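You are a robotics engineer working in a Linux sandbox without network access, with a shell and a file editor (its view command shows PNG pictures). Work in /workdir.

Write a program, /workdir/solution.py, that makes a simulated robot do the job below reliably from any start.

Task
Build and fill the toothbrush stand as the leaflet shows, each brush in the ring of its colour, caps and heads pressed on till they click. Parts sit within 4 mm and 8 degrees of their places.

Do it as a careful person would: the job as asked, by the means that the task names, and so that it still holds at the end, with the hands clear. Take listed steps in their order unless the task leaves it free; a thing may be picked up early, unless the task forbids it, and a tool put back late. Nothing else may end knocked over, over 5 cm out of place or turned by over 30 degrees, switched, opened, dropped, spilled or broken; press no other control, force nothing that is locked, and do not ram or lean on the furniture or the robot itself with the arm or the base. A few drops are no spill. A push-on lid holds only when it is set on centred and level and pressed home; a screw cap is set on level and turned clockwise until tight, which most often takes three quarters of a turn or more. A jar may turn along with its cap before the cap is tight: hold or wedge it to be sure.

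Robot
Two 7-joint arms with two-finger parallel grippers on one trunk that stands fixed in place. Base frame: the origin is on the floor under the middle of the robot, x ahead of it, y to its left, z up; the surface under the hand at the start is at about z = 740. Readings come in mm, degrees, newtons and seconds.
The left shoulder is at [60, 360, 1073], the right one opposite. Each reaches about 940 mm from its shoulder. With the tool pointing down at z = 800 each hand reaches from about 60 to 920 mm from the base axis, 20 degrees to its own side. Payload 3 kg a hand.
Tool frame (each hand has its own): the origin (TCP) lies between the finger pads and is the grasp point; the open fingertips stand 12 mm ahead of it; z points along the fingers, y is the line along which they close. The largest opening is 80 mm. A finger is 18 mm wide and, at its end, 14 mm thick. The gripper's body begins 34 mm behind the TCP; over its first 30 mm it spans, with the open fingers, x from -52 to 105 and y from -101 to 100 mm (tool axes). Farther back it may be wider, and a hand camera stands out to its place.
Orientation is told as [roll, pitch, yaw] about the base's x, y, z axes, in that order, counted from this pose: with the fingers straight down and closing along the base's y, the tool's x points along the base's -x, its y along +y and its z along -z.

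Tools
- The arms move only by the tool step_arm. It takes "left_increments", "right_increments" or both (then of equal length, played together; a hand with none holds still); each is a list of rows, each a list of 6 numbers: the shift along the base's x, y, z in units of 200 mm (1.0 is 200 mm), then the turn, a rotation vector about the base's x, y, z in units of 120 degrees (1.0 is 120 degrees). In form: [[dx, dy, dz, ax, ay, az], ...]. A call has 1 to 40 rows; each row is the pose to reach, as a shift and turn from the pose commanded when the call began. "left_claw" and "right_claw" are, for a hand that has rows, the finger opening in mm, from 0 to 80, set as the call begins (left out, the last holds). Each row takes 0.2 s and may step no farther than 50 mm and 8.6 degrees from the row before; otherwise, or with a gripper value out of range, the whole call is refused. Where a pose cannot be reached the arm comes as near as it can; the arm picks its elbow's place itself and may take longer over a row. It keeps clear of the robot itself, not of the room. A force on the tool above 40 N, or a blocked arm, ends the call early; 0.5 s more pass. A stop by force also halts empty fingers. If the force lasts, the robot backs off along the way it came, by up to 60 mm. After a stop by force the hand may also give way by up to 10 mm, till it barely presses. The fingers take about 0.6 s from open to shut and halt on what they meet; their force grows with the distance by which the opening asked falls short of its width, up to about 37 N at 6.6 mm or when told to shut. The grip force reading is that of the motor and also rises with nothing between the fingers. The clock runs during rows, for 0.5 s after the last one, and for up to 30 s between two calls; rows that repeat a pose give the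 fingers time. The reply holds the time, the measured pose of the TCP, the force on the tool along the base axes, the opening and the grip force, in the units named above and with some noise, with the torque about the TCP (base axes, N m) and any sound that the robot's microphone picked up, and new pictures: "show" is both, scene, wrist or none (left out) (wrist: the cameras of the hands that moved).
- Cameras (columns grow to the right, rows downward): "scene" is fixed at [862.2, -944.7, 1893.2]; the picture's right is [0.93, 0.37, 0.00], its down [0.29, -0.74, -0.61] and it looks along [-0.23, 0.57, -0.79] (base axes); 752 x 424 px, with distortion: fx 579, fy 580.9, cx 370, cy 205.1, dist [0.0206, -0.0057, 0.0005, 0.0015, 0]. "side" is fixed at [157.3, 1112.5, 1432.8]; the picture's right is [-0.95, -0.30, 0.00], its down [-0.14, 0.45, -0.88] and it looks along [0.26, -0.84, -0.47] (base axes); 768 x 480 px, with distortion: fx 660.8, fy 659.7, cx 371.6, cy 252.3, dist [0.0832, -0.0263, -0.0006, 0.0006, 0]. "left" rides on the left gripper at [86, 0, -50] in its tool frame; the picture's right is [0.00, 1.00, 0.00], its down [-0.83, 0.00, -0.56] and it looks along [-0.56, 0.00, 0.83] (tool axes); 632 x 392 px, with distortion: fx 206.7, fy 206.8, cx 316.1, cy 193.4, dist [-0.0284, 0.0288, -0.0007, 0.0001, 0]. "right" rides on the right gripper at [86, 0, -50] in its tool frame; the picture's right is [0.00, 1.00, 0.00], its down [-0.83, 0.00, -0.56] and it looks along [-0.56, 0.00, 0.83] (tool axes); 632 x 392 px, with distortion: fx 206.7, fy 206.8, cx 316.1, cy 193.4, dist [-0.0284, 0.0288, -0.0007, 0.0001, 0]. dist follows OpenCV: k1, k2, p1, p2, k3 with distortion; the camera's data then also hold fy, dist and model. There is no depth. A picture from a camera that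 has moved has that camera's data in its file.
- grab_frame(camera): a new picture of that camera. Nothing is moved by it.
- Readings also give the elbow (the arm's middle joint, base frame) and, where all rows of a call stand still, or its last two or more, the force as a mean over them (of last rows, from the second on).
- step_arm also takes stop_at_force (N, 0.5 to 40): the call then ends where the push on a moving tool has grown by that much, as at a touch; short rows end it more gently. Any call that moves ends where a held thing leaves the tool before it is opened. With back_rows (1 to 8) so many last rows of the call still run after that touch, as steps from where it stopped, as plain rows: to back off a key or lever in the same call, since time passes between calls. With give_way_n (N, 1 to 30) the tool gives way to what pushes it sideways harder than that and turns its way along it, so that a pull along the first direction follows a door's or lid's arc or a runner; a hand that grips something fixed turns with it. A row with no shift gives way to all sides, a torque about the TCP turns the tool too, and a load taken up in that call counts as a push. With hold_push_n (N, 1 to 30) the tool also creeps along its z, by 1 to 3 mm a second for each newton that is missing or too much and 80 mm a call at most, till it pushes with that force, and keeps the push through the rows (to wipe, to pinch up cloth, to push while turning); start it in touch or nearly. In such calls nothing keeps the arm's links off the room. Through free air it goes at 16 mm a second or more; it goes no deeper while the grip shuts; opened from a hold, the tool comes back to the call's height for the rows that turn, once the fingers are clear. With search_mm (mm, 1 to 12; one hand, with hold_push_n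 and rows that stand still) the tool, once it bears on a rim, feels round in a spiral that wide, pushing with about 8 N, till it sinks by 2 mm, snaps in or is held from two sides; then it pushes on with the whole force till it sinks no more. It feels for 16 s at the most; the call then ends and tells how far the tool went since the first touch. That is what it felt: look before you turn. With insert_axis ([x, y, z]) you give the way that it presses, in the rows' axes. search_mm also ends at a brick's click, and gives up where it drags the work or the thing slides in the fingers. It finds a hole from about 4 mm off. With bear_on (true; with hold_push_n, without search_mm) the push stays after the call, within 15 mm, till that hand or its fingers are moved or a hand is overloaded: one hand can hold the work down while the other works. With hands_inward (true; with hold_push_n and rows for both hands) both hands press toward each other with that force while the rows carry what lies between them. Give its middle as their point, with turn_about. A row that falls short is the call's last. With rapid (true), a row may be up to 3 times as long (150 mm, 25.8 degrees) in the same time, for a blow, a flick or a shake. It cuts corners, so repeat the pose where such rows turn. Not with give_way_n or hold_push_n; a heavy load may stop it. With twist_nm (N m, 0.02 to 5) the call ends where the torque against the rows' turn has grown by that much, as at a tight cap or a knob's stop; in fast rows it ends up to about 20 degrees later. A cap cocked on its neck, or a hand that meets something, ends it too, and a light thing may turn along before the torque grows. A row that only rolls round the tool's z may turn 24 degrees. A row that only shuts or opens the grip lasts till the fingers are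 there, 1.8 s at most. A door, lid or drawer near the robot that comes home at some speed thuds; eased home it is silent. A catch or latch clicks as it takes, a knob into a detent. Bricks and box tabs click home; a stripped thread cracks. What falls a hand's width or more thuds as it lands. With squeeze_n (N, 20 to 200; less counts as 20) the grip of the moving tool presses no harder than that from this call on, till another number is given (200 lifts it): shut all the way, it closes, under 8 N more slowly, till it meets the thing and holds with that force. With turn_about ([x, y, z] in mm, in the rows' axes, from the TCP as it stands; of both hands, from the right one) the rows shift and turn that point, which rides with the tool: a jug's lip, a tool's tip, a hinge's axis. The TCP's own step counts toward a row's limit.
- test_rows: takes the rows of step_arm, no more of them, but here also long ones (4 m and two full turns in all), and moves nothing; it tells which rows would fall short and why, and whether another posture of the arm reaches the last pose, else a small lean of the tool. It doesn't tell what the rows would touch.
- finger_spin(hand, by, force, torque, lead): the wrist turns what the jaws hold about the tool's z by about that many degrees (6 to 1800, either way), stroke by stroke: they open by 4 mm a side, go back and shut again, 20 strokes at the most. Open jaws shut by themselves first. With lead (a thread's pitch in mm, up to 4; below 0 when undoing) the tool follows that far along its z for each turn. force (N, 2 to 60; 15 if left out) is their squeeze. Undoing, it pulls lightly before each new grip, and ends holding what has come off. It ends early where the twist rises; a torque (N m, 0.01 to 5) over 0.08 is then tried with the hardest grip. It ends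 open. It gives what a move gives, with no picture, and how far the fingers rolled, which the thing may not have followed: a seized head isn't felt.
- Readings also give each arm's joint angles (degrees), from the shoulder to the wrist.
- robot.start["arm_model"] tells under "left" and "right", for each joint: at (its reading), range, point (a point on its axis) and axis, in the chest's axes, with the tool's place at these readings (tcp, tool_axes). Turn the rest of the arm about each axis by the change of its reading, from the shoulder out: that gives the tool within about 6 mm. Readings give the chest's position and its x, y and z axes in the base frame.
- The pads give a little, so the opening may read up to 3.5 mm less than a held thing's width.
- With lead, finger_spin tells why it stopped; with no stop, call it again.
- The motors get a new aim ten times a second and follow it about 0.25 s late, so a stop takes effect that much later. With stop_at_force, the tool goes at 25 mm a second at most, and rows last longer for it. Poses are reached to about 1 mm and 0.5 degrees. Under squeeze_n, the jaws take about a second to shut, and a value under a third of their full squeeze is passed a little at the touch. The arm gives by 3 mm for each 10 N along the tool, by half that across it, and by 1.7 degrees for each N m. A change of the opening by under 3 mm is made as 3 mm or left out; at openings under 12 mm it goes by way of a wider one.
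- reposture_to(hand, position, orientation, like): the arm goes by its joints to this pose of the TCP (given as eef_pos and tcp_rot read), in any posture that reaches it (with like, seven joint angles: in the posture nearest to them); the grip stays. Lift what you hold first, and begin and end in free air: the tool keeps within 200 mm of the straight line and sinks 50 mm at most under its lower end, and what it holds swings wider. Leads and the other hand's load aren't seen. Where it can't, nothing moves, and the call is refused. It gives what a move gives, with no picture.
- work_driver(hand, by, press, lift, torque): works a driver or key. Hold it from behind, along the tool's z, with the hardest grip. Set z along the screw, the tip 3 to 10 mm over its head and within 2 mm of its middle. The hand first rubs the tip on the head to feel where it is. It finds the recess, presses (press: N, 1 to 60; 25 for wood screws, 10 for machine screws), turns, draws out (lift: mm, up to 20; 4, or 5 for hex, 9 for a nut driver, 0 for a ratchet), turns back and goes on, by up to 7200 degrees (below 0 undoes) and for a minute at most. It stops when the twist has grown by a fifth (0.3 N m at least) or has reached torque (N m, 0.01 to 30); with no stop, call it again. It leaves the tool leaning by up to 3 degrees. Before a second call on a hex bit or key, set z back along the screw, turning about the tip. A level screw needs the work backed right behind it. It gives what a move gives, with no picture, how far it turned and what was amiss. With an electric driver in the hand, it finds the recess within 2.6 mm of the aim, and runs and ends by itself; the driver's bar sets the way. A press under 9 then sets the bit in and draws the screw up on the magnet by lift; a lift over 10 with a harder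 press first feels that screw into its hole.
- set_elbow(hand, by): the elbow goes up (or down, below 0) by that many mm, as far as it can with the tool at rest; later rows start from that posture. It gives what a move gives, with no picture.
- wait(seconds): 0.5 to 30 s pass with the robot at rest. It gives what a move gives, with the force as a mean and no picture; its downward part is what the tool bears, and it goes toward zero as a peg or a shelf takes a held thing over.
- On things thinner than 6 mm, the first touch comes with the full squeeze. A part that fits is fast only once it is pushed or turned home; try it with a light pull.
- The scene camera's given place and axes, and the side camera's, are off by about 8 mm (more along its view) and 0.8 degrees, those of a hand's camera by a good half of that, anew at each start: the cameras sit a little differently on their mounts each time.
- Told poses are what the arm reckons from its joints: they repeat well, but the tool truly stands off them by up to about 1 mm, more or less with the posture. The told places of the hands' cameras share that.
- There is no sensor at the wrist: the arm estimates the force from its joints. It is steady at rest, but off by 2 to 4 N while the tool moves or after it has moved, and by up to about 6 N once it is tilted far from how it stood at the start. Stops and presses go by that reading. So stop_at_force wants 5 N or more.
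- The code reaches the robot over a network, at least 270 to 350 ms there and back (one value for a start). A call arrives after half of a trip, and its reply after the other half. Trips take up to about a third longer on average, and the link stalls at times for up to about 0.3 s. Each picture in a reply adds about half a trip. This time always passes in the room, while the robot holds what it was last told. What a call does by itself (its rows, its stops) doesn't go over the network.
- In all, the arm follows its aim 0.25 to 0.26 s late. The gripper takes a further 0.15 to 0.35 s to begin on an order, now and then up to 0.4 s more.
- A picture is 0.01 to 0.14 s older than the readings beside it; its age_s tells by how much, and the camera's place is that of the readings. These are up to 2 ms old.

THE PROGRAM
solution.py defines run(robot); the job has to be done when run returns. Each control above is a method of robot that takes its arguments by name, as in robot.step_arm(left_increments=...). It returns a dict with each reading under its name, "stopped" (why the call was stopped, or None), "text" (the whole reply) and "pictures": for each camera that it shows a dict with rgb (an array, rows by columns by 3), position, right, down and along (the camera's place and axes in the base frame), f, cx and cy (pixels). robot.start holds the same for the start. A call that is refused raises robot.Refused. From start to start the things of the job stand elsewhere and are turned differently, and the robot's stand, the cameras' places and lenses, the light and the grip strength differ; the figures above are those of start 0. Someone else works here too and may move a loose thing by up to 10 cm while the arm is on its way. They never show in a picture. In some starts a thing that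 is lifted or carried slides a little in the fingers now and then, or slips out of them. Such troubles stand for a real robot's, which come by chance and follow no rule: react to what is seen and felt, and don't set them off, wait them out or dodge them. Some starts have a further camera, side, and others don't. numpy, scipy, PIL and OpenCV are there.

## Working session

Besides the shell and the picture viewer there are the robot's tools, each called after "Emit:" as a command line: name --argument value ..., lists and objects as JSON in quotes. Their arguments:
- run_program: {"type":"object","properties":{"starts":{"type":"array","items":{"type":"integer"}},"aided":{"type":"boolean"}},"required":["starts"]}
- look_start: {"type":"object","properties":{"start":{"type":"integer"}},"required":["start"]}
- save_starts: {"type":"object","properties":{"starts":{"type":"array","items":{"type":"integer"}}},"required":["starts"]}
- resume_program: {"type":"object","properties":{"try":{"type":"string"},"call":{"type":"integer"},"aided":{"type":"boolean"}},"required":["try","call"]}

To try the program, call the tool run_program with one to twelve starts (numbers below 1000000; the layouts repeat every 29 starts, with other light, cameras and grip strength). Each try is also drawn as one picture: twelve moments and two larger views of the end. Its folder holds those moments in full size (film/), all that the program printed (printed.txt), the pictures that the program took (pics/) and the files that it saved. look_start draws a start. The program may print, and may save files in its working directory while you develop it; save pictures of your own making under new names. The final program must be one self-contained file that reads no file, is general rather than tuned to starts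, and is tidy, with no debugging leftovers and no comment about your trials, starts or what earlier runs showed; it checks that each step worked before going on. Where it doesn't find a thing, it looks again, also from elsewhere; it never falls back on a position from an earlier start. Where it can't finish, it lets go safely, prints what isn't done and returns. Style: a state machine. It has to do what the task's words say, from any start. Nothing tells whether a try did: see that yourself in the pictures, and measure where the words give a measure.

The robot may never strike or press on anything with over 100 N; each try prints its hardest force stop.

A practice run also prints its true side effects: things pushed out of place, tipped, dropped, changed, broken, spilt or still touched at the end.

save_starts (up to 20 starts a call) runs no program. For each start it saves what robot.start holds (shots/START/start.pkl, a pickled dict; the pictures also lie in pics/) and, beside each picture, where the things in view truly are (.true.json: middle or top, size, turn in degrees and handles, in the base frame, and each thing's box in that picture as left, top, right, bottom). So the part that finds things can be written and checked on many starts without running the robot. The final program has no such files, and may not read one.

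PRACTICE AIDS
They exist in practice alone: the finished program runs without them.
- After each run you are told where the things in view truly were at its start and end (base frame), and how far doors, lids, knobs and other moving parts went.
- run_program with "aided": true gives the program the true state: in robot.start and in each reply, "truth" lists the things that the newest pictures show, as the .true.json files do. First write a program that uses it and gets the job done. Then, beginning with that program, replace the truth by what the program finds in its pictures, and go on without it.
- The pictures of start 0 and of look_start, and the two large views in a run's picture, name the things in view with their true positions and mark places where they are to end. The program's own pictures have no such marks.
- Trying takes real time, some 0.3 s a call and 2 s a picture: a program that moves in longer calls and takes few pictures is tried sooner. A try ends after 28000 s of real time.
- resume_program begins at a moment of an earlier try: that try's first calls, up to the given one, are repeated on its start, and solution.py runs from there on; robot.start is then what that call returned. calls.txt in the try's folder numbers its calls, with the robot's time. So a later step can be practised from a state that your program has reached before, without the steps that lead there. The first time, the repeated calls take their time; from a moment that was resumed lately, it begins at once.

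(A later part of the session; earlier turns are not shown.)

View /workdir/w/a.png

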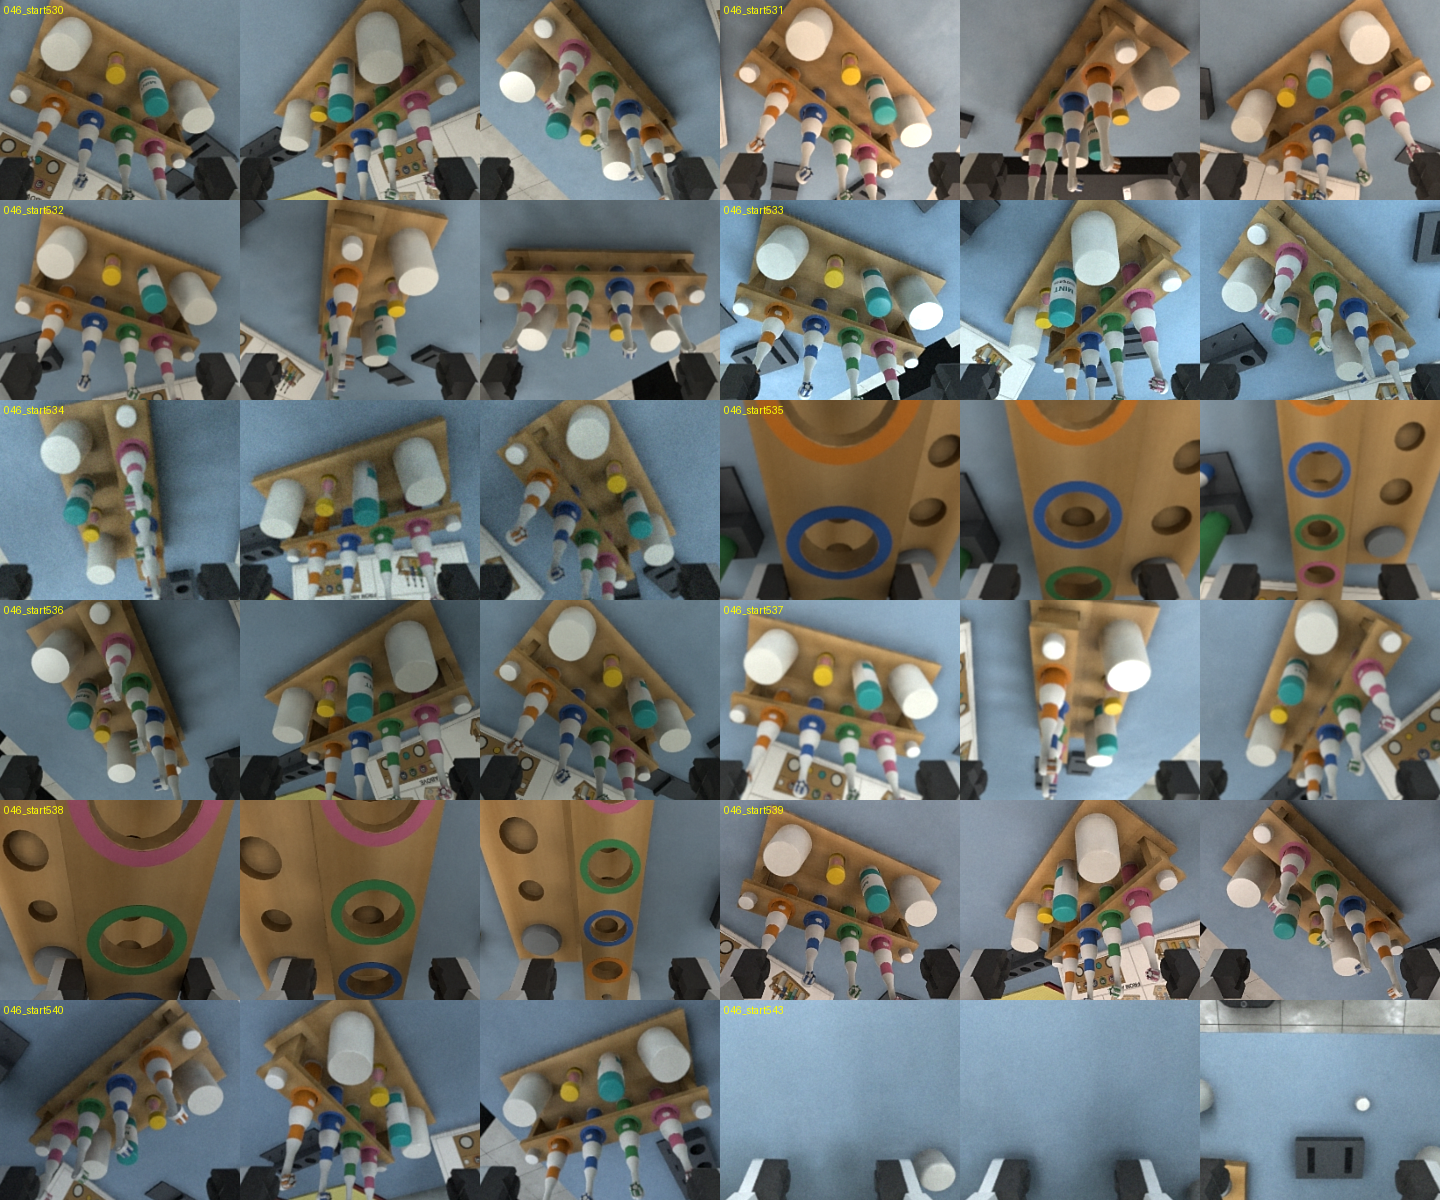

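```bash
cd /workdir/w; ls -la ../runs/046_start535/.link ../runs/046_start543/.link | head; grep -n "paints\|\.usable\|\.image" p/*.py | grep -v "^p/20_vision.py:[4-9][0-9]:" ; sed -n 30,60p dev.py | grep -n "def load_run\|def rview" -A6 | cut -c1-220
```

```text
../runs/046_start535/.link:
total 880
drwxr-xr-x 2 agent agent 4096 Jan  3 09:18 .
drwxr-xr-x 5 agent agent 4096 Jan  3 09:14 ..
-rw-r--r-- 1 agent agent 2967 Jan  1  1970 answer0
-rw-r--r-- 1 agent agent 1579 Jan  1  1970 answer1
-rw-r--r-- 1 agent agent 1628 Jan  1  1970 answer10
-rw-r--r-- 1 agent agent 1770 Jan  1  1970 answer100
-rw-r--r-- 1 agent agent 1784 Jan  1  1970 answer101
-rw-r--r-- 1 agent agent 1618 Jan  1  1970 answer102
p/10_model.py:103:# Paints whose look cannot be relied on, and paints that differ little from each other in shade.
p/20_vision.py:22:    """For colours (..., 3), how likely each of the paints is, allowing for shade, in which orange turns brown."""
p/20_vision.py:101:    def paints(self):
p/20_vision.py:103:        like = likeness(self.image)
p/20_vision.py:114:                    mask = covered.setdefault(solid.paint, np.zeros(self.usable.shape, np.float32))
p/20_vision.py:116:        shares = [cv2.dilate(mask, np.ones((3, 3))) * self.paints[paint] for paint, mask in covered.items()]
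p/20_vision.py:165:        profile = sample(self.view.image, line)
p/20_vision.py:170:        peaks = (at >= before) & (at > after) & (sample(self.view.usable, line[:, 2:-2]) > 0.99)
p/20_vision.py:189:        like = likeness(sample(self.view.image, pixels + np.array([-2.0, 2.0])[:, None, None] * across))
p/20_vision.py:268:    twins[0].image = views[0].image
p/30_search.py:30:    """The views' paints laid out on level planes over a part of the table, less the known things."""
p/30_search.py:34:        self.weights = [view.usable * (1 - view.explained(list(known))) for view in views]
p/30_search.py:49:                    total += cv2.warpPerspective(np.dstack([view.paints[paint] * weight, weight]), mapping, size,
p/30_search.py:120:    paints, values = [], []
p/30_search.py:129:            paints.append(paint[owner == 0])
p/30_search.py:130:            values.append(view.paints[paints[-1], row, column] > 0.25)
p/30_search.py:131:    paints, values = np.concatenate(paints + [[]]), np.concatenate(values + [[]])
p/30_search.py:132:    plain = paints[~np.isin(paints, (*VAGUE, PAINT['pale']))]
p/30_search.py:134:    return min([values[paints == paint].mean() for paint in main], default=0.0)
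p/30_search.py:281:            votes[index] += [view.paints[PAINT[colour], row, column].sum() for colour in COLOURS]
23:def load_run(name):
24-    import os
25-    d=glob.glob(f'/workdir/runs/{name}*')[0]; R=pickle.load(open(d+'/views.pkl','rb')); out={}
26-    F=sorted((f for f in glob.glob(d+'/pics/*.png') if '/000_' not in f),key=lambda f:int(os.path.basename(f).split('_')[0]))
27-    import json
28-    J=[json.load(open(f[:-4]+'.json')) for f in F]; i=0
29-    for r in R:
```

```bash
cd /workdir/w; sed -n 1,140p p/30_search.py
```

```text
def template(thing):
    """Groups of points on a thing and round it, each with its paint, from the thing's place in plan."""
    if thing.kind == 'leaflet':
        sheet = Pose((0, 0, TABLE), thing.solids[0].pose.R)
        return [(PAINT['white'], sheet.apply(grid(spaced(-205, 205, 20), [0], [7]))),
                (PAINT['table'], grid(spaced(-205, 205, 20), [-8], [TABLE]))] \
            + [(PAINT['white'], sheet.apply(grid([side * 202], [0], [7, 15, 30, 60]))) for side in (-1, 1)] \
            + [(PAINT['table'], grid([side * 220, side * 226], [0, 4], [TABLE])) for side in (-1, 1)]
    spread = thing.radius + 14
    plan = grid(*[np.linspace(-spread, spread, 91)] * 2, [0])
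    found = []
    for way in ((0, 0, 1), (0.6, 0, 1), (-0.6, 0, 1), (0, 0.6, 1), (0, -0.6, 1)):
        eye = thing.centre + 3000 * np.array(way)
        rays = unit(thing.centre + plan - eye)
        depth, paint, _, owner = cast([thing], eye, rays)
        keep = owner == 0
        if not found:
            gap = cv2.distanceTransform((~keep).reshape(91, 91).astype(np.uint8), cv2.DIST_L2, 3).ravel()
            keep = keep | ((gap * spread / 45 > 5) & (gap * spread / 45 < 14))
        found.append(np.c_[eye + rays * depth[:, None] - thing.pose.p * (1, 1, 0), paint][keep])
    found = np.vstack(found)
    found = found[np.random.default_rng(0).permutation(len(found))]
    groups = [(paint, found[found[:, 3] == paint, :3]) for paint in range(len(PAINTS)) if paint not in VAGUE]
    return [(paint, points[:40]) for paint, points in groups if len(points) > 12]


class Plan:
    """The views' paints laid out on level planes over a part of the table, less the known things."""

    def __init__(self, views, low, high, step, border=0.0, known=()):
        self.views, self.step, self.border = views, step, int(border / step) + 2
        self.weights = [view.usable * (1 - view.explained(list(known))) for view in views]
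        self.low = np.array(low, float)
        self.shape = (np.subtract(high, low) / step).astype(int) + 1
        self.layers = {}

    def layer(self, z, paint, unseen):
        """How surely each cell at that height shows the paint; unseen is the value where no view tells."""
        if (z, paint) not in self.layers:
            corner = np.r_[self.low - self.border * self.step, z]
            size = tuple(self.shape[::-1] + 2 * self.border)
            total = np.full((*size[::-1], 2), (0.4 * unseen, 0.4), np.float32)
            for view, weight in zip(self.views, self.weights):
                local = view.camera.R.T @ np.c_[(0, self.step, 0), (self.step, 0, 0), corner - view.eye]
                mapping = np.vstack([view.focal[:, None] * local[:2] + view.centre[:, None] * local[2], local[2]])
                if z < view.eye[2] - 30:
                    total += cv2.warpPerspective(np.dstack([view.paints[paint] * weight, weight]), mapping, size,
                                                 flags=cv2.INTER_LINEAR | cv2.WARP_INVERSE_MAP)
            self.layers[z, paint] = total[..., 0] / total[..., 1]
        return self.layers[z, paint]

    def scores(self, groups, yaw):
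        """For each cell, how well the template fits there when turned by yaw. Known things do as a backdrop."""
        product = np.ones(self.shape, np.float32)
        for paint, points in groups:
            total, unseen = np.zeros(self.shape, np.float32), 0.8 if paint == PAINT['table'] else 0.2
            cells = np.round((points @ turn('z', yaw).T)[:, :2] / self.step).astype(int) + self.border
            for (i, j), z in zip(cells, np.round(points[:, 2] / 5) * 5):
                total += self.layer(z, paint, unseen)[i:i + self.shape[0], j:j + self.shape[1]]
            product *= total / len(points)
        return product ** (1 / len(groups))


class Table:
    """The table as the views show it: its near right and far left corner, and where it is bare."""

    def __init__(self, views, known=()):
        plan = Plan(views, (100, -900), (1300, 900), 5.0, known=known)
        bare = (plan.layer(TABLE, PAINT['table'], 0.25) > 0.5).astype(np.uint8)
        bare = cv2.morphologyEx(bare, cv2.MORPH_OPEN, np.ones((9, 9)))
        bare = cv2.morphologyEx(bare, cv2.MORPH_CLOSE, np.ones((7, 7)))
        self.step, self.corner = plan.step, plan.low - plan.border * plan.step
        self.low, self.high = (self.corner + end(np.argwhere(bare), 0) * self.step for end in (np.min, np.max))
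        self.rooms = cv2.distanceTransform(bare, cv2.DIST_L2, 5) * self.step

    def window(self, middle=(0, 0), reach=np.inf):
        """The two corners of that part of the table, short of its edges, which is within reach of a point."""
        return np.clip(np.add(middle[:2], [[-reach], [reach]]), self.low + 7, self.high - 7)

    def room(self, points):
        """How far the table is bare round each point."""
        return sample(self.rooms, ((points[:, :2] - self.corner) / self.step)[:, ::-1])


def is_between(low, high, point):
    return ((low < point[:2]) & (point[:2] < high)).all()


def hover(thing, others):
    """How far a thing is from the table and from anything else that could bear it; a cap, from what is under it."""
    bottom = thing.points[:, 2].min()
    if thing.kind == 'cap':
        return cast(others, thing.centre, -UP[None])[0][0] - (thing.centre[2] - bottom)
    return min(bottom - TABLE, thing.clearance(others))


def candidates(views, thing, known, low, high, step, yaws):
    """Poses in a part of the table, the likeliest first, for a thing at its present height and lean."""
    start, trial, groups = thing.pose, copy.copy(thing), template(thing)
    margin = length((thing.centre - start.p)[:2]) + 4 * step
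    border = max(length(points[:, :2]).max() for _, points in groups)
    plan = Plan(views, low - margin, high + margin, step, border, known)
    best, best_yaw = np.zeros(plan.shape, np.float32), np.zeros(plan.shape)
    for yaw in yaws:
        score = plan.scores(groups, yaw)
        best_yaw[score > best] = yaw
        best = np.maximum(best, score)
    size = 2 * int(10 / step) + 1
    cells = np.argwhere(best >= cv2.dilate(best, np.ones((size, size), np.uint8)))
    for cell in cells[np.argsort(-best[tuple(cells.T)])]:
        trial.pose = Pose((*(plan.low + cell * step), start.p[2]), turn('z', best_yaw[tuple(cell)]) @ start.R)
        if is_between(low, high, trial.centre) and hover(trial, known) < 12:
            yield trial.pose


def coverage(views, thing, scene):
    """The share of a thing's visible surface that shows the right paint, for its worst main paint."""
    paints, values = [], []
    for view in views:
        things = [thing] + [other for other in scene + view.load if other is not thing]
        ball = grid(*[np.linspace(-1, 1, 41)] * 2) * thing.radius
        points = thing.centre + ball @ view.camera.R[:, :2].T
        points = points[view.shows(points)]
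        if len(points):
            _, paint, _, owner = cast(things, view.eye, unit(points - view.eye))
            column, row = np.round(view.project(points[owner == 0])).astype(int).T
            paints.append(paint[owner == 0])
            values.append(view.paints[paints[-1], row, column] > 0.25)
    paints, values = np.concatenate(paints + [[]]), np.concatenate(values + [[]])
    plain = paints[~np.isin(paints, (*VAGUE, PAINT['pale']))]
    main = [paint for paint in np.unique(plain) if (plain == paint).mean() > 0.15]
    return min([values[paints == paint].mean() for paint in main], default=0.0)


def is_gone(view, thing, scene):
    """Whether a view has a near and open sight of a thing's place and does not show it there."""
    top = thing.pose.apply([(0, 0, thing.skeleton[:, 2].max())])
    if length(top[0] - view.eye) > 350 or view.shows(thing.points).mean() < 0.9:
```

```bash
cd /workdir/w && ls p && wc -l p/* && cat build.py && grep -n "paints" p/*
```

```text
10_model.py
20_vision.py
30_search.py
40_arm.py
50_plan.py
60_job.py
   328 p/10_model.py
   292 p/20_vision.py
   285 p/30_search.py
   288 p/40_arm.py
   344 p/50_plan.py
   639 p/60_job.py
  2176 total
import glob,sys
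s=''.join(open(f).read() for f in sorted(glob.glob('/workdir/w/p/*.py')))
if 'final' not in sys.argv:
    r=[a for a in sys.argv[1:] if a.endswith('.pkl')]
    s+=open('/workdir/w/tail.py').read()+f'\nRESUME = {r[0] if r else None!r}\n'
    for a in sys.argv[1:]:
        if a.endswith('.py'): s+=open(a).read()
compile(s,'solution.py','exec'); open('/workdir/solution.py','w').write(s); print(len(s.splitlines()),'lines')
p/10_model.py:103:# Paints whose look cannot be relied on, and paints that differ little from each other in shade.
p/20_vision.py:22:    """For colours (..., 3), how likely each of the paints is, allowing for shade, in which orange turns brown."""
p/20_vision.py:101:    def paints(self):
p/20_vision.py:116:        shares = [cv2.dilate(mask, np.ones((3, 3))) * self.paints[paint] for paint, mask in covered.items()]
p/30_search.py:30:    """The views' paints laid out on level planes over a part of the table, less the known things."""
p/30_search.py:49:                    total += cv2.warpPerspective(np.dstack([view.paints[paint] * weight, weight]), mapping, size,
p/30_search.py:120:    paints, values = [], []
p/30_search.py:129:            paints.append(paint[owner == 0])
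p/30_search.py:130:            values.append(view.paints[paints[-1], row, column] > 0.25)
p/30_search.py:131:    paints, values = np.concatenate(paints + [[]]), np.concatenate(values + [[]])
p/30_search.py:132:    plain = paints[~np.isin(paints, (*VAGUE, PAINT['pale']))]
p/30_search.py:134:    return min([values[paints == paint].mean() for paint in main], default=0.0)
p/30_search.py:281:            votes[index] += [view.paints[PAINT[colour], row, column].sum() for colour in COLOURS]
```

```bash
cd /workdir/w && cat p/10_model* p/20_vision*
```

```text
"""Builds the toothbrush stand and fills it, guided by the two hand cameras.

Every part has a model made of convex solids. The same models serve to find the parts
in the pictures, to fit their poses to the pictures' edges and to keep the hands clear.
Lengths are in mm, angles in degrees, forces in N.
"""
import collections
import contextlib
import copy
import functools
import heapq
import itertools
import math

import cv2
import numpy as np
from scipy.spatial.transform import Rotation

TABLE = 740.0
UP = np.array([0.0, 0.0, 1.0])


# ----------------------------------------------------------------------------- geometry

def turn(axis, angle):
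    return Rotation.from_euler(axis, angle, degrees=True).as_matrix()


def from_vector(vector):
    return Rotation.from_rotvec(vector, degrees=True).as_matrix()


def to_vector(matrix):
    return Rotation.from_matrix(matrix).as_rotvec(degrees=True)


def wrap(angle, period=360.0):
    return (angle + period / 2) % period - period / 2


def length(vector):
    return np.linalg.norm(vector, axis=-1)


def unit(vector):
    return vector / np.maximum(length(vector), 1e-9)[..., None]


def grid(*axes):
    return np.stack(np.meshgrid(*axes, indexing='ij'), -1).reshape(-1, len(axes))


def spaced(low, high, step):
    """The middles of equal steps of at most that length from low to high."""
    count = max(1, int(np.ceil((high - low) / step)))
    return low + (np.arange(count) + 0.5) * (high - low) / count


class Pose:
    def __init__(self, p=(0, 0, 0), R=np.eye(3)):
        self.p, self.R = np.array(p, float), np.array(R, float)

    def __mul__(self, other):
        return Pose(self.apply(other.p), self.R @ other.R)

    def inverse(self):
        return Pose(-self.R.T @ self.p, self.R.T)

    def apply(self, points):
        return np.asarray(points, float) @ self.R.T + self.p

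    def local(self, points):
        return (np.asarray(points, float) - self.p) @ self.R

    def shifted(self, shift):
        return Pose(self.p + shift, self.R)

    def raised(self, height):
        return self.shifted(UP * height)

    @property
    def yaw(self):
        return np.degrees(np.arctan2(self.R[1, 0] - self.R[0, 1], self.R[0, 0] + self.R[1, 1]))

    @property
    def lean(self):
        return np.degrees(np.arccos(np.clip(self.R[2, 2], -1, 1)))


def upright(x, y, z, yaw=0.0):
    return Pose((x, y, z), turn('z', yaw))


# ------------------------------------------------------------------------------- models

PAINTS = {
    'table': (93, 110, 130), 'wood': (132, 107, 74), 'hole': (67, 51, 32), 'white': (162, 162, 162),
    'grey': (103, 108, 116), 'dark': (38, 41, 45), 'steel': (112, 113, 116), 'yellow': (160, 135, 35),
    'teal': (38, 114, 118), 'pink': (132, 72, 98), 'green': (48, 102, 65), 'blue': (36, 64, 118),
    'orange': (140, 84, 30), 'pale': (135, 143, 152), 'sand': (132, 72, 98), 'unknown': (90, 90, 90)}
PAINT = {name: index for index, name in enumerate(PAINTS)}
RGB = np.array(list(PAINTS.values()), float)
# Paints whose look cannot be relied on, and paints that differ little from each other in shade.
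VAGUE = tuple(PAINT[name] for name in ('unknown', 'steel', 'hole', 'sand'))
PALE = tuple(PAINT[name] for name in ('table', 'white', 'pale'))
COLOURS = ('pink', 'green', 'blue', 'orange')


class Solid:
    """A convex piece along its own z: a cone frustum with end radii a and b, or a box
    with half sides a and b. soft tells how far rounding draws in the edges at its two ends."""

    def __init__(self, is_round, z0, z1, a, b, paint, pose, soft):
        self.is_round, self.z0, self.z1, self.a, self.b, self.soft = is_round, z0, z1, a, b, soft
        self.paint, self.pose, self.flat = PAINT[paint], pose, z1 - z0 < 0.2
        if is_round:
            angle = np.arange(24) * np.pi / 12
            slope = (a - b) / (z1 - z0)
            sides = np.c_[np.cos(angle), np.sin(angle), np.full(24, slope)]
            limits = np.full(24, a * np.cos(np.pi / 24) + slope * z0)
        else:
            sides, limits = np.array([[1, 0, 0], [-1, 0, 0], [0, 1, 0], [0, -1, 0]]), [a, a, b, b]
        normals = np.vstack([UP, -UP, sides])
        self.normals = unit(normals) @ pose.R.T
        self.limits = np.r_[z1, -z0, limits] / length(normals) + self.normals @ pose.p
        self.centre = pose.apply((0, 0, (z0 + z1) / 2))
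        self.radius = np.hypot(max(a, b) if is_round else np.hypot(a, b), (z1 - z0) / 2)

    def entry(self, eye, rays):
        """How far each ray runs to the solid (infinite if it misses), and the face it meets."""
        rate = rays @ self.normals.T
        reach = (self.limits - self.normals @ eye) / np.where(np.abs(rate) < 1e-9, 1e-9, rate)
        inward = np.where(rate <= -1e-9, reach, -np.inf)
        near, far = inward.max(1), np.where(rate > -1e-9, reach, np.inf).min(1)
        return np.where((near < far) & (near > 0), near, np.inf), self.normals[inward.argmax(1)]

    def distance(self, points):
        x, y, z = self.pose.local(points).T
        height = np.maximum(z - self.z1, self.z0 - z)
        if self.is_round:
            gaps = np.c_[np.hypot(x, y) - np.interp(z, [self.z0, self.z1], [self.a, self.b]), height]
        else:
            gaps = np.c_[np.abs(x) - self.a, np.abs(y) - self.b, height]
        return length(np.maximum(gaps, 0)) + np.minimum(gaps.max(1), 0)

    def creases(self):
        """Points on the solid's edges, the edges' directions, and the shifts that rounding gives them."""
        step = np.clip(self.radius / 6, 1.5, 6)
        ends = [(self.z1, self.b, self.soft[1], -1)] + ([] if self.flat else [(self.z0, self.a, self.soft[0], 1)])
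        rows = []
        for z, radius, soft, inward in ends:
            if self.is_round:
                for angle in spaced(0, 2 * np.pi, min(step, 2.5) / radius):
                    c, s = np.cos(angle), np.sin(angle)
                    rows.append((radius * c, radius * s, z, -s, c, 0, -soft * c, -soft * s, soft * inward))
                continue
            for side in (-1, 1):
                rows += [(x, side * self.b, z, 1, 0, 0, 0, -soft * side, soft * inward)
                         for x in spaced(1 - self.a, self.a - 1, min(step, self.a / 4))]
                rows += [(side * self.a, y, z, 0, 1, 0, -soft * side, 0, soft * inward)
                         for y in spaced(1 - self.b, self.b - 1, min(step, self.b / 4))]
        if not self.is_round and self.z1 - self.z0 > 5:
            rows += [(x * self.a, y * self.b, z, 0, 0, 1, -x * self.soft[1], -y * self.soft[1], 0)
                     for x, y, z in grid([-1, 1], [-1, 1], spaced(self.z0 + 1, self.z1 - 1, step))]
        points, ways, shifts = np.split(np.array(rows, float), 3, 1)
        return self.pose.apply(points), ways @ self.pose.R.T, shifts @ self.pose.R.T

    def outline(self, eye):
        """The creases and, of a round solid, the two lines of its silhouette as seen from eye."""
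        points, ways, shifts = ([part] for part in self.creases)
        x, y, z = self.pose.local(eye)
        slope = (self.b - self.a) / (self.z1 - self.z0)
        ratio = (self.a + slope * (z - self.z0)) / max(np.hypot(x, y), 1e-6)
        if self.is_round and not self.flat and abs(ratio) < 0.95:
            heights = spaced(self.z0, self.z1, 2.0)
            for side in (-1, 1):
                angle = np.arctan2(y, x) + side * np.arccos(ratio)
                out = np.array([np.cos(angle), np.sin(angle), 0])
                radii = self.a + slope * (heights - self.z0)
                points.append(self.pose.apply(radii[:, None] * out + heights[:, None] * UP))
                ways.append(np.tile(self.pose.R @ unit(out * slope + UP), (len(heights), 1)))
                shifts.append(np.zeros((len(heights), 3)))
        return np.vstack(points), np.vstack(ways), np.vstack(shifts)

    def moved(self, pose):
        return Solid(self.is_round, self.z0, self.z1, self.a, self.b, list(PAINTS)[self.paint],
                     pose * self.pose, self.soft)


def rod(z0, z1, r0, r1, paint, x=0.0, y=0.0, R=np.eye(3), z=0.0, soft=(0, 0)):
    return Solid(True, z0, z1, r0, r1, paint, Pose((x, y, z), R), soft)


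def box(z0, z1, half_x, half_y, paint, x=0.0, y=0.0, R=np.eye(3), z=0.0, soft=(0, 0)):
    return Solid(False, z0, z1, half_x, half_y, paint, Pose((x, y, z), R), soft)


def disc(z, radius, paint, x=0.0, y=0.0):
    return rod(z, z + 0.05, radius, radius, paint, x, y)


RINGS = dict(zip(COLOURS, (-78.0, -26.0, 26.0, 78.0)))
RESTS_ON = {'shelf': 'board', 'cap': 'board', 'handle': 'shelf', 'head': 'handle'}
TO_FRONT = turn('x', 90)


def model(kind, colour='white'):
    """The solids of a thing, in its own frame: the origin under its middle, its front towards -y."""
    if kind == 'base':
        return ([box(0, 18, 140, 72, 'wood'), disc(18, 16, 'hole', -28, -36), disc(18, 12.5, 'hole', 28, -36)]
                + [disc(18, 13.5, 'hole', x, 40) for x in RINGS.values()]
                + [box(18, 18.05, 6, 22.9, 'hole', x, 40) for x in (-122, 122)]
                + [rod(18, 27.8, 23.6, 21.7, 'grey', x, -36, soft=(0, 0.7)) for x in (-96, 96)])
    if kind == 'shelf':
        return ([box(0, 10, 136, 22, 'wood', soft=(0.1, 0.1))] + [disc(10, 4.6, 'hole', x) for x in (-122, 122)]
                + [disc(10.2, 19, ring, x) for ring, x in RINGS.items()]
                + [disc(10.25, 13.7, 'hole', x) for x in RINGS.values()])
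    if kind == 'handle':
        return [rod(0, 14.2, 12.6, 12.6, 'white', soft=(0.6, 0)), rod(14.2, 92.1, 12.7, 12.8, colour),
                rod(92.1, 103.8, 12.8, 11.8, 'white'), rod(103.8, 112.5, 11.8, 8.2, 'white'),
                rod(112.5, 128, 2.3, 2.3, 'steel'), rod(11, 12.9, 4.55, 4.55, 'white', z=82.3, R=TO_FRONT)]
    if kind == 'head':
        tufts = [rod(3.5, 10, 1.15, 1.15, colour, 4.4 * np.cos(angle), z=57.5 + 4.4 * np.sin(angle), R=TO_FRONT)
                 for angle in np.radians(range(36, 360, 72))]
        return [rod(0, 17.4, 7.35, 7.6, colour, soft=(0.15, 0)), rod(17.4, 30.5, 7.6, 4.2, 'white'),
                rod(30.5, 54, 4.2, 3.5, 'white'), rod(-1.4, 3.5, 6.5, 6.5, 'white', z=57.4, R=TO_FRONT),
                rod(3.5, 9.9, 4.2, 4.2, 'pale', z=57.5, R=TO_FRONT)] + tufts
    return {
        'board': lambda: [box(0, 58, 5, 22, 'wood', soft=(0.2, 0.2)), rod(58, 78, 4.1, 4.1, 'steel', soft=(0, 0.4))],
        'cap': lambda: [rod(0, 14, 9.6, 10.1, 'white', soft=(0.3, 0.45)), disc(-0.05, 4.3, 'grey')],
        'cup': lambda: [rod(0, 70, 26.5, 22.4, 'white', soft=(-0.3, 0.55))],
        'timer': lambda: [rod(0, 16.1, 11.8, 11.8, 'yellow', soft=(0.7, 0)), disc(16.1, 11.8, 'unknown'),
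                          rod(16.1, 22.8, 8.3, 8.3, 'sand'), rod(22.8, 28.6, 8.3, 5.7, 'sand'),
                          rod(56.9, 68, 11.8, 11.8, 'yellow', soft=(0, 0.2))],
        'dispenser': lambda: [rod(0, 78, 15.1, 15.1, 'pale', soft=(0.4, 0)),
                              rod(78, 97.7, 15, 14.4, 'teal', soft=(0, 0.45))],
        'holder': lambda: [box(0, 17, 55, 34, 'dark')],
        'rack': lambda: [box(0, 6, 99.5, 44, 'dark'), box(6, 25, 99.5, 22, 'dark', 0, 22)],
        'rest': lambda: [box(0, 6.2, 119, 25, 'dark')] + [box(6.2, 17, 5, 25, 'dark', x) for x in (-52, 52)],
        'leaflet': lambda: [box(0, 330, 210, 1, 'white', R=turn('x', -30))],
    }[kind]()


class Thing:
    def __init__(self, kind, pose, colour='white', solids=None):
        self.kind, self.colour, self.pose, self.height = kind, colour, pose, pose.p[2]
        self.solids = solids or model(kind, colour)
        self.middle = np.mean([solid.centre for solid in self.solids], 0)
        self.radius = max(length(solid.centre - self.middle) + solid.radius for solid in self.solids)
        self.group, self.origin = [self], None

    def __str__(self):
        return self.kind if self.colour == 'white' else f'{self.colour} {self.kind}'

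    @property
    def centre(self):
        return self.pose.apply(self.middle)

    def skeleton(self):
        return np.vstack([solid.creases[0] for solid in self.solids if not solid.flat])

    @property
    def points(self):
        return self.pose.apply(self.skeleton)

    def distance(self, points):
        local = self.pose.local(points)
        return np.min([solid.distance(local) for solid in self.solids if not solid.flat], 0)

    def clearance(self, others, enough=25.0):
        """The smallest gap to other things; no more than enough is told."""
        own = self.points
        low, high, least = own.min(0) - enough, own.max(0) + enough, enough
        for other in others:
            if other is self or length(other.centre - self.centre) > other.radius + self.radius + enough:
                continue
            theirs = other.points
            near = theirs[((theirs > low) & (theirs < high)).all(1)]
            mine = own[((own > theirs.min(0) - enough) & (own < theirs.max(0) + enough)).all(1)]
            for thing, points in ((self, near), (other, mine)):
                if len(points):
                    least = min(least, thing.distance(points).min())
        return least

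    def level(self):
        """Stands the thing upright at the height of what bears it, where that is known."""
        if self.height is not None:
            self.pose = upright(*self.pose.p[:2], self.height, self.pose.yaw)

    def join(self, group):
        """Leaves the things it stood with and stands with these from now on."""
        self.group.remove(self)
        self.group = group
        group.append(self)

    def carry_to(self, pose):
        """Moves the thing together with those it stands with."""
        change = pose * self.pose.inverse()
        for member in self.group:
            member.pose = change * member.pose


def within(eye, rays, centre, radius):
    """Which of the rays (unit vectors) pass through that ball."""
    offset = centre - eye
    return rays @ offset > np.sqrt(max(offset @ offset - radius ** 2, 0)) if length(offset) > radius \
        else np.ones(len(rays), bool)


def cast(things, eye, rays):
    """What each ray meets first: its distance, paint, surface normal and the thing's index."""
    depth = np.where(rays[:, 2] < -1e-3, (TABLE - 0.01 - eye[2]) / np.minimum(rays[:, 2], -1e-3), 1e5)
    paint, owner = np.full(len(rays), PAINT['table']), np.full(len(rays), -1)
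    normal = np.tile(UP, (len(rays), 1))
    for index, thing in enumerate(things):
        near = np.flatnonzero(within(eye, rays, thing.centre, thing.radius))
        origin, ways = thing.pose.local(eye), rays[near] @ thing.pose.R
        for solid in thing.solids if len(near) else ():
            some = within(origin, ways, solid.centre, solid.radius)
            if some.any():
                reach, face = solid.entry(origin, ways[some])
                first = reach < depth[near[some]]
                hit = near[some][first]
                depth[hit], paint[hit], owner[hit] = reach[first], solid.paint, index
                normal[hit] = face[first] @ thing.pose.R.T
< truncated lines 328-356 >
...loat32(0.22))) ** 2
    like = (1 + misfit / 8) ** -4
    like[..., PAINT['orange']] = np.maximum(like[..., PAINT['orange']], like[..., PAINT['hole']] / 2)
    return like


class Lens:
    """What is learnt of one hand camera: how it is off on its mount and the table's hue in it."""

    def __init__(self):
        self.mount, self.hue, self.gains = np.zeros(6), None, np.ones(3, np.float32)


class View:
    """A picture of a hand camera, free of distortion and balanced on the table's colour."""

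    def __init__(self, picture, tool, opening, lens, load=None):
        self.tool, self.opening, self.lens, self.offset = tool, opening, lens, np.zeros(3)
        self.load = [copy.copy(load)] if load else []
        self.told = Pose(picture['position'], np.array([picture[k] for k in ('right', 'down', 'along')]).T)
        self.focal = np.array([picture['f'], picture.get('fy', picture['f'])])
        self.centre = np.array([picture['cx'], picture['cy']])
        self.size = np.array(picture['rgb'].shape[1::-1])
        matrix = np.array([[self.focal[0], 0, self.centre[0]], [0, self.focal[1], self.centre[1]], [0, 0, 1]])
        source, _ = cv2.initUndistortRectifyMap(matrix, np.array(picture.get('dist', [0] * 5), float), None, matrix,
                                                tuple(self.size), cv2.CV_32FC2)
        self.inside = ((source > 2) & (source < self.size - 3)).all(-1)
        self.image = cv2.remap(picture['rgb'].astype(np.float32), source, None, cv2.INTER_CUBIC)
        self.update()
        self.balance()
        self.image = cv2.GaussianBlur(self.image * lens.gains, (0, 0), 0.6)

    def update(self):
        """Takes over the latest corrections of the camera's place."""
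        mount = self.lens.mount
        self.camera = (self.told * Pose(mount[:3], from_vector(mount[3:]))).shifted(self.offset)
        self.eye = self.camera.p
        hidden = (~self.inside).astype(np.uint8)
        for side, (near, z0, far, z1) in itertools.product((-1, 1), FINGER_OUTLINE):
            corners = [(x, side * (self.opening / 2 + y), z) for x in (-9.5, 9.5)
                       for span, z in ((near, z0), (far, z1)) for y in span]
            pixels = np.round(self.project(self.tool.apply(corners))).astype(np.int32)
            cv2.fillConvexPoly(hidden, cv2.convexHull(pixels), 1)
        hidden[-24:] = 1
        margin = 5 if mount.any() else 21
        self.usable = 1.0 - cv2.dilate(hidden, np.ones((margin, margin), np.uint8)).astype(np.float32)

    def balance(self):
        """Finds the gains that give the table, the bluest large surface in view, its usual colour."""
        pixels = grid(*(np.arange(4, size, 6) for size in self.size))
        colours = sample(self.image, pixels)[(sample(self.usable, pixels) > 0.5) & (self.rays(pixels)[:, 2] < -0.3)]
        red, blue, light = chroma(colours)
        tint = blue - red
        if self.lens.hue is None:
            self.lens.hue = np.percentile(tint, 88, method='nearest')
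            for _ in range(4):
                self.lens.hue = np.percentile(tint[np.abs(tint - self.lens.hue) < 0.06], 50, method='nearest')
        table = np.abs(tint - self.lens.hue) < 0.06
        if table.sum() > 100:
            lit = np.median(colours[table & (light >= np.median(light[table]))], 0)
            self.lens.gains = (RGB[PAINT['table']] / np.maximum(lit, 1)).astype(np.float32)

    def project(self, points):
        local = self.camera.local(points)
        return local[..., :2] / np.maximum(local[..., 2:], 1e-3) * self.focal + self.centre

    def rays(self, pixels):
        return unit(np.c_[(pixels - self.centre) / self.focal, np.ones(len(pixels))] @ self.camera.R.T)

    def shows(self, points):
        return sample(self.usable, np.clip(self.project(points), -9, 9999)) > 0.99

    def paints(self):
        """For each paint a picture of how surely a pixel shows it."""
        like = likeness(self.image)
        return np.moveaxis(like / (like.max(-1, keepdims=True) + 0.01), -1, 0).astype(np.float32).copy()

    def explained(self, things):
        """A picture of how surely each pixel shows one of these things."""
        covered = {}
        for thing in things + self.load:
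            for solid in thing.solids:
                points = thing.pose.apply(solid.creases[0])
                points = points[self.camera.local(points)[:, 2] > 20]
                if len(points) > 2:
                    mask = covered.setdefault(solid.paint, np.zeros(self.usable.shape, np.float32))
                    cv2.fillConvexPoly(mask, cv2.convexHull(np.round(self.project(points)).astype(np.int32)), 1)
        shares = [cv2.dilate(mask, np.ones((3, 3))) * self.paints[paint] for paint, mask in covered.items()]
        return np.clip(2 * np.max(shares, 0), 0, 1) if shares else np.float32(0)


class Edges:
    """The edges of a thing that a view should show, and the colour step across each.

    The hand shades what it holds and takes it before any background, so there any step counts;
    likewise between pale things and the table, where shade can turn the step round.
    """

    def __init__(self, view, thing, scene):
        self.view, self.thing, self.any_step = view, thing, thing in view.load
        origin = thing.pose.local(view.eye)
        points, ways, shifts = (np.vstack(part) for part in zip(*(solid.outline(origin) for solid in thing.solids)))
        seen = view.shows(thing.pose.apply(points))
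        self.points, self.ways = points[seen], ways[seen]
        self.step, self.sides, self.loose = np.zeros((0, 3)), np.zeros((2, 0), int), np.zeros(0, bool)
        if not seen.any():
            return
        world, pixels, across = self.placed()
        scene = [thing] + [other for other in scene + view.load if other is not thing]
        probes = np.vstack([pixels, pixels - 1.3 * across, pixels + 1.3 * across])
        depth, paint, normal, owner = (part.reshape(3, len(pixels), *part.shape[1:])
                                       for part in cast(scene, view.eye, view.rays(probes)))
        distance = length(world - view.eye)
        colour = RGB[paint] * (0.64 + 0.36 * np.maximum(normal[..., 2:], 0))
        step, mean = colour[2] - colour[1], unit(colour[2] + colour[1])
        step -= 0.6 * mean * (step * mean).sum(1, keepdims=True)
        covered = ((owner[1:] != 0) & (depth[1:] < distance + 3)).any(0)
        keep = (depth[0] > distance - 1.5) & (owner[1:] == 0).any(0) & ~covered
        keep &= (owner[1] != owner[2]) | (paint[1] != paint[2]) if self.any_step else length(step) > 11
        keep &= (paint[1:] != PAINT['unknown']).all(0)
        self.points, self.ways = (points + shifts)[seen][keep], self.ways[keep]
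        self.step, self.sides = step[keep], paint[1:, keep]
        self.loose = self.any_step | (np.isin(self.sides, PALE).all(0) & (self.sides[0] != self.sides[1]))

    def placed(self):
        world = self.thing.pose.apply(self.points)
        pixels = self.view.project(world)
        along = unit(self.view.project(world + 0.1 * self.ways @ self.thing.pose.R.T) - pixels)
        return world, pixels, along[:, ::-1] * (1, -1)

    def measure(self, reach):
        """For each edge point: whether the picture has that edge within reach pixels, how far
        off it lies, the point, and the pixels by which it moves per mm."""
        world, pixels, across = self.placed()
        offsets = np.arange(-np.ceil(reach) - 1, np.ceil(reach) + 1.1, 0.5)
        line = pixels[:, None] + offsets[:, None] * across[:, None]
        profile = sample(self.view.image, line)
        rise, offsets = profile[:, 2:] - profile[:, :-2], offsets[1:-1]
        slope = np.where(self.loose[:, None], length(rise), (rise * unit(self.step)[:, None]).sum(2))
        size = np.where(self.loose, 60.0, length(self.step))
        before, at, after = slope[:, :-2], slope[:, 1:-1], slope[:, 2:]
        peaks = (at >= before) & (at > after) & (sample(self.view.usable, line[:, 2:-2]) > 0.99)
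        merit = np.minimum(at, 0.35 * size[:, None]) / (1 + (offsets[1:-1] / reach) ** 2 * 1.5)
        rows, best = np.arange(len(at)), np.where(peaks, merit, 0).argmax(1)
        before, at, after = before[rows, best], at[rows, best], after[rows, best]
        found = peaks[rows, best] & (at > np.maximum(2.5, 0.07 * size))
        gap = offsets[best + 1] + 0.25 * (before - after) / np.minimum(before - 2 * at + after, -1e-6)
        local = self.view.camera.local(world)
        scaled = across * self.view.focal
        rate = np.c_[scaled, -(scaled * local[:, :2]).sum(1) / local[:, 2]] / local[:, 2:]
        return found, gap, world, rate @ self.view.camera.R.T

    def matched(self):
        """Which edge points the picture bears out, in place and in colour."""
        if not len(self.points):
            return np.zeros(0, bool)
        found, gap, _, rate = self.measure(2)
        if self.any_step:
            return found & (np.abs(gap) < 1.0)
        _, pixels, across = self.placed()
        like = likeness(sample(self.view.image, pixels + np.array([-2.0, 2.0])[:, None, None] * across))
        fitting = np.take_along_axis(like, self.sides[..., None], 2)[..., 0] > 0.1 * like.max(2)
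        return found & (np.abs(gap) < np.maximum(1.3, 0.8 * length(rate))) & fitting.any(0)


def quality(views, thing, scene):
    """The share of a thing's edge points that the views bear out, and their number."""
    matched = np.concatenate([Edges(view, thing, scene).matched() for view in views] + [[]])
    return matched.sum() / (len(matched) + 4), len(matched)


# How far a thing may be off along x, y, z and round them, by what is known of it.
STANDING = (30, 30, 0.01, 0.01, 0.01, 10)
TUMBLED = (30, 30, 3, 5, 5, 10)
LEANING = (6, 6, 6, 8, 8, 8)
ASKEW = (3, 3, 2, 2, 2, 2)
LET_GO = (3, 3, 2, 2, 2, 8)
STAND = (3, 3, 0.7, 0.05, 0.05, 1)
CLOSE_UP = (3, 3, 0.15, 0.05, 0.05, 0.3)
GUIDED = (0.5, 0.5, 0.2, 0.3, 0.3, 0.3)


def adjust(views, freedoms, scene, reaches=(5, 3, 2, 1.5), frame=None, calibrate=False):
    """Fits the poses of things to the views' edges, and the cameras' mounts too if asked.

    freedoms tells for each thing how far it may be off along x, y, z and round them: in the
    axes and about the origin of frame, or else in the room's axes about the thing's foot.
    """
    things = list(freedoms)
    lenses = list(dict.fromkeys(view.lens for view in views)) if calibrate else []
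    spreads = np.concatenate([freedoms[thing] for thing in things] + [(6, 6, 6, 1, 1, 1)] * len(lenses)
                             + [(0.3, 0.3, 0.3)] * (len(views) * calibrate))
    frames = {thing: frame or Pose(thing.pose.p) for thing in things}
    total = np.zeros(len(spreads))
    for stage, reach in enumerate(reaches):
        if stage % 2 == 0:
            sets = [Edges(view, thing, scene) for view in views for thing in things]
        blocks = []
        for edges in (edges for edges in sets if len(edges.points)):
            view, axes = edges.view, frames[edges.thing]
            found, gap, world, rate = edges.measure(reach)
            columns = [6 * things.index(edges.thing) + np.arange(6)]
            slopes = [rate @ axes.R, np.radians(np.cross(world - axes.p, rate)) @ axes.R]
            if calibrate:
                columns += [6 * (len(things) + lenses.index(view.lens)) + np.arange(6),
                            6 * (len(things) + len(lenses)) + 3 * views.index(view) + np.arange(3)]
                slopes += [-rate @ view.camera.R, -np.radians(np.cross(world - view.eye, rate)) @ view.camera.R, -rate]
            blocks.append((np.concatenate(columns), np.hstack(slopes)[found], gap[found]))
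        change = np.zeros(len(spreads))
        for scale in reach * np.array([0.5, 0.35, 0.25, 0.2, 0.2]):
            system, right = np.diag(spreads ** -2.0), -total * spreads ** -2.0
            for columns, slopes, gap in blocks:
                weight = 1 / (1 + ((gap - slopes @ change[columns]) / scale) ** 2) / (0.5 + scale) ** 2
                system[np.ix_(columns, columns)] += slopes.T @ (slopes * weight[:, None])
                right[columns] += slopes.T @ (gap * weight)
            change = np.linalg.solve(system, right)
        total += change
        for thing, twist in zip(things, change[:6 * len(things)].reshape(-1, 6)):
            axes = frames[thing]
            thing.pose = axes * Pose(twist[:3], from_vector(twist[3:])) * axes.inverse() * thing.pose
            frames[thing] = axes.shifted(axes.R @ twist[:3])
        if calibrate:
            rest = change[6 * len(things):]
            for lens, twist in zip(lenses, rest[:6 * len(lenses)].reshape(-1, 6)):
                lens.mount = lens.mount + twist
            for view, shift in zip(views, rest[6 * len(lenses):].reshape(-1, 3)):
                view.offset = view.offset + shift
                view.update()


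def shifted_in_hand(views, scene, knocked):
    """The held part's pose if the views show that it has slid between the pads, or else None.

    The camera rides with the part, so the two pictures differ only in their background; the later counts twice.
    A part that has been knocked against something is more likely to have swung round the pads.
    Of a cap or a head, too little stands out from the pads for a swing to show.
    """
    load, tool = views[-1].load[0], views[-1].tool
    start, twins = load.pose, [copy.copy(views[-1]) for _ in range(3)]
    twins[0].image = views[0].image

    def support():
        sets = [edges for edges in (Edges(twin, load, scene) for twin in twins) if len(edges.points)]
        matched = np.concatenate([edges.matched()[np.abs(edges.placed()[2][:, 1]) > 0.6] for edges in sets] + [[]])
        slide = abs(load.pose.p[2] - start.p[2])
        return matched.sum() / (len(matched) + 8) + 0.2 * coverage(twins[1:2], load, scene) - 0.004 * slide

    def fitted(pose, freedom):
        load.pose = pose
        adjust(twins, {load: freedom}, scene, (4, 3, 2, 1.5), frame=Pose(tool.p, stance(heading(tool))))
        return support(), load.pose

    before = twins[0].project(load.points)
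    drops = np.arange(-5, 13, 2.5) if load.kind in ('cap', 'shelf') else np.arange(-2.5, 21, 2.5)
    results = [fitted(start.raised(-drop), (0.02, 0.02, 3, 0.02, 0.02, 0.02)) for drop in drops]
    for swing, drop in itertools.product(range(-12, 13, 4), (-2, 1, 5)) if load.kind not in ('cap', 'head') else ():
        share, pose = fitted((tool * Pose(R=turn('y', swing)) * tool.inverse() * start).raised(-drop),
                             (0.2, 0.02, 3, 0.02, 3, 0.02))
        results.append((share - (0.04 if knocked else 0.1), pose))
    share, best = max(results, key=lambda result: result[0])
    load.pose = start
    moved = np.percentile(length(twins[0].project(best.apply(load.skeleton)) - before), 80)
    matters = length((best.p - start.p) * (2, 2, 1)) > 1.6
    return best if matters and moved > (3.5 if load.kind == 'cap' else 2.0) and share > support() + 0.06 else None
```

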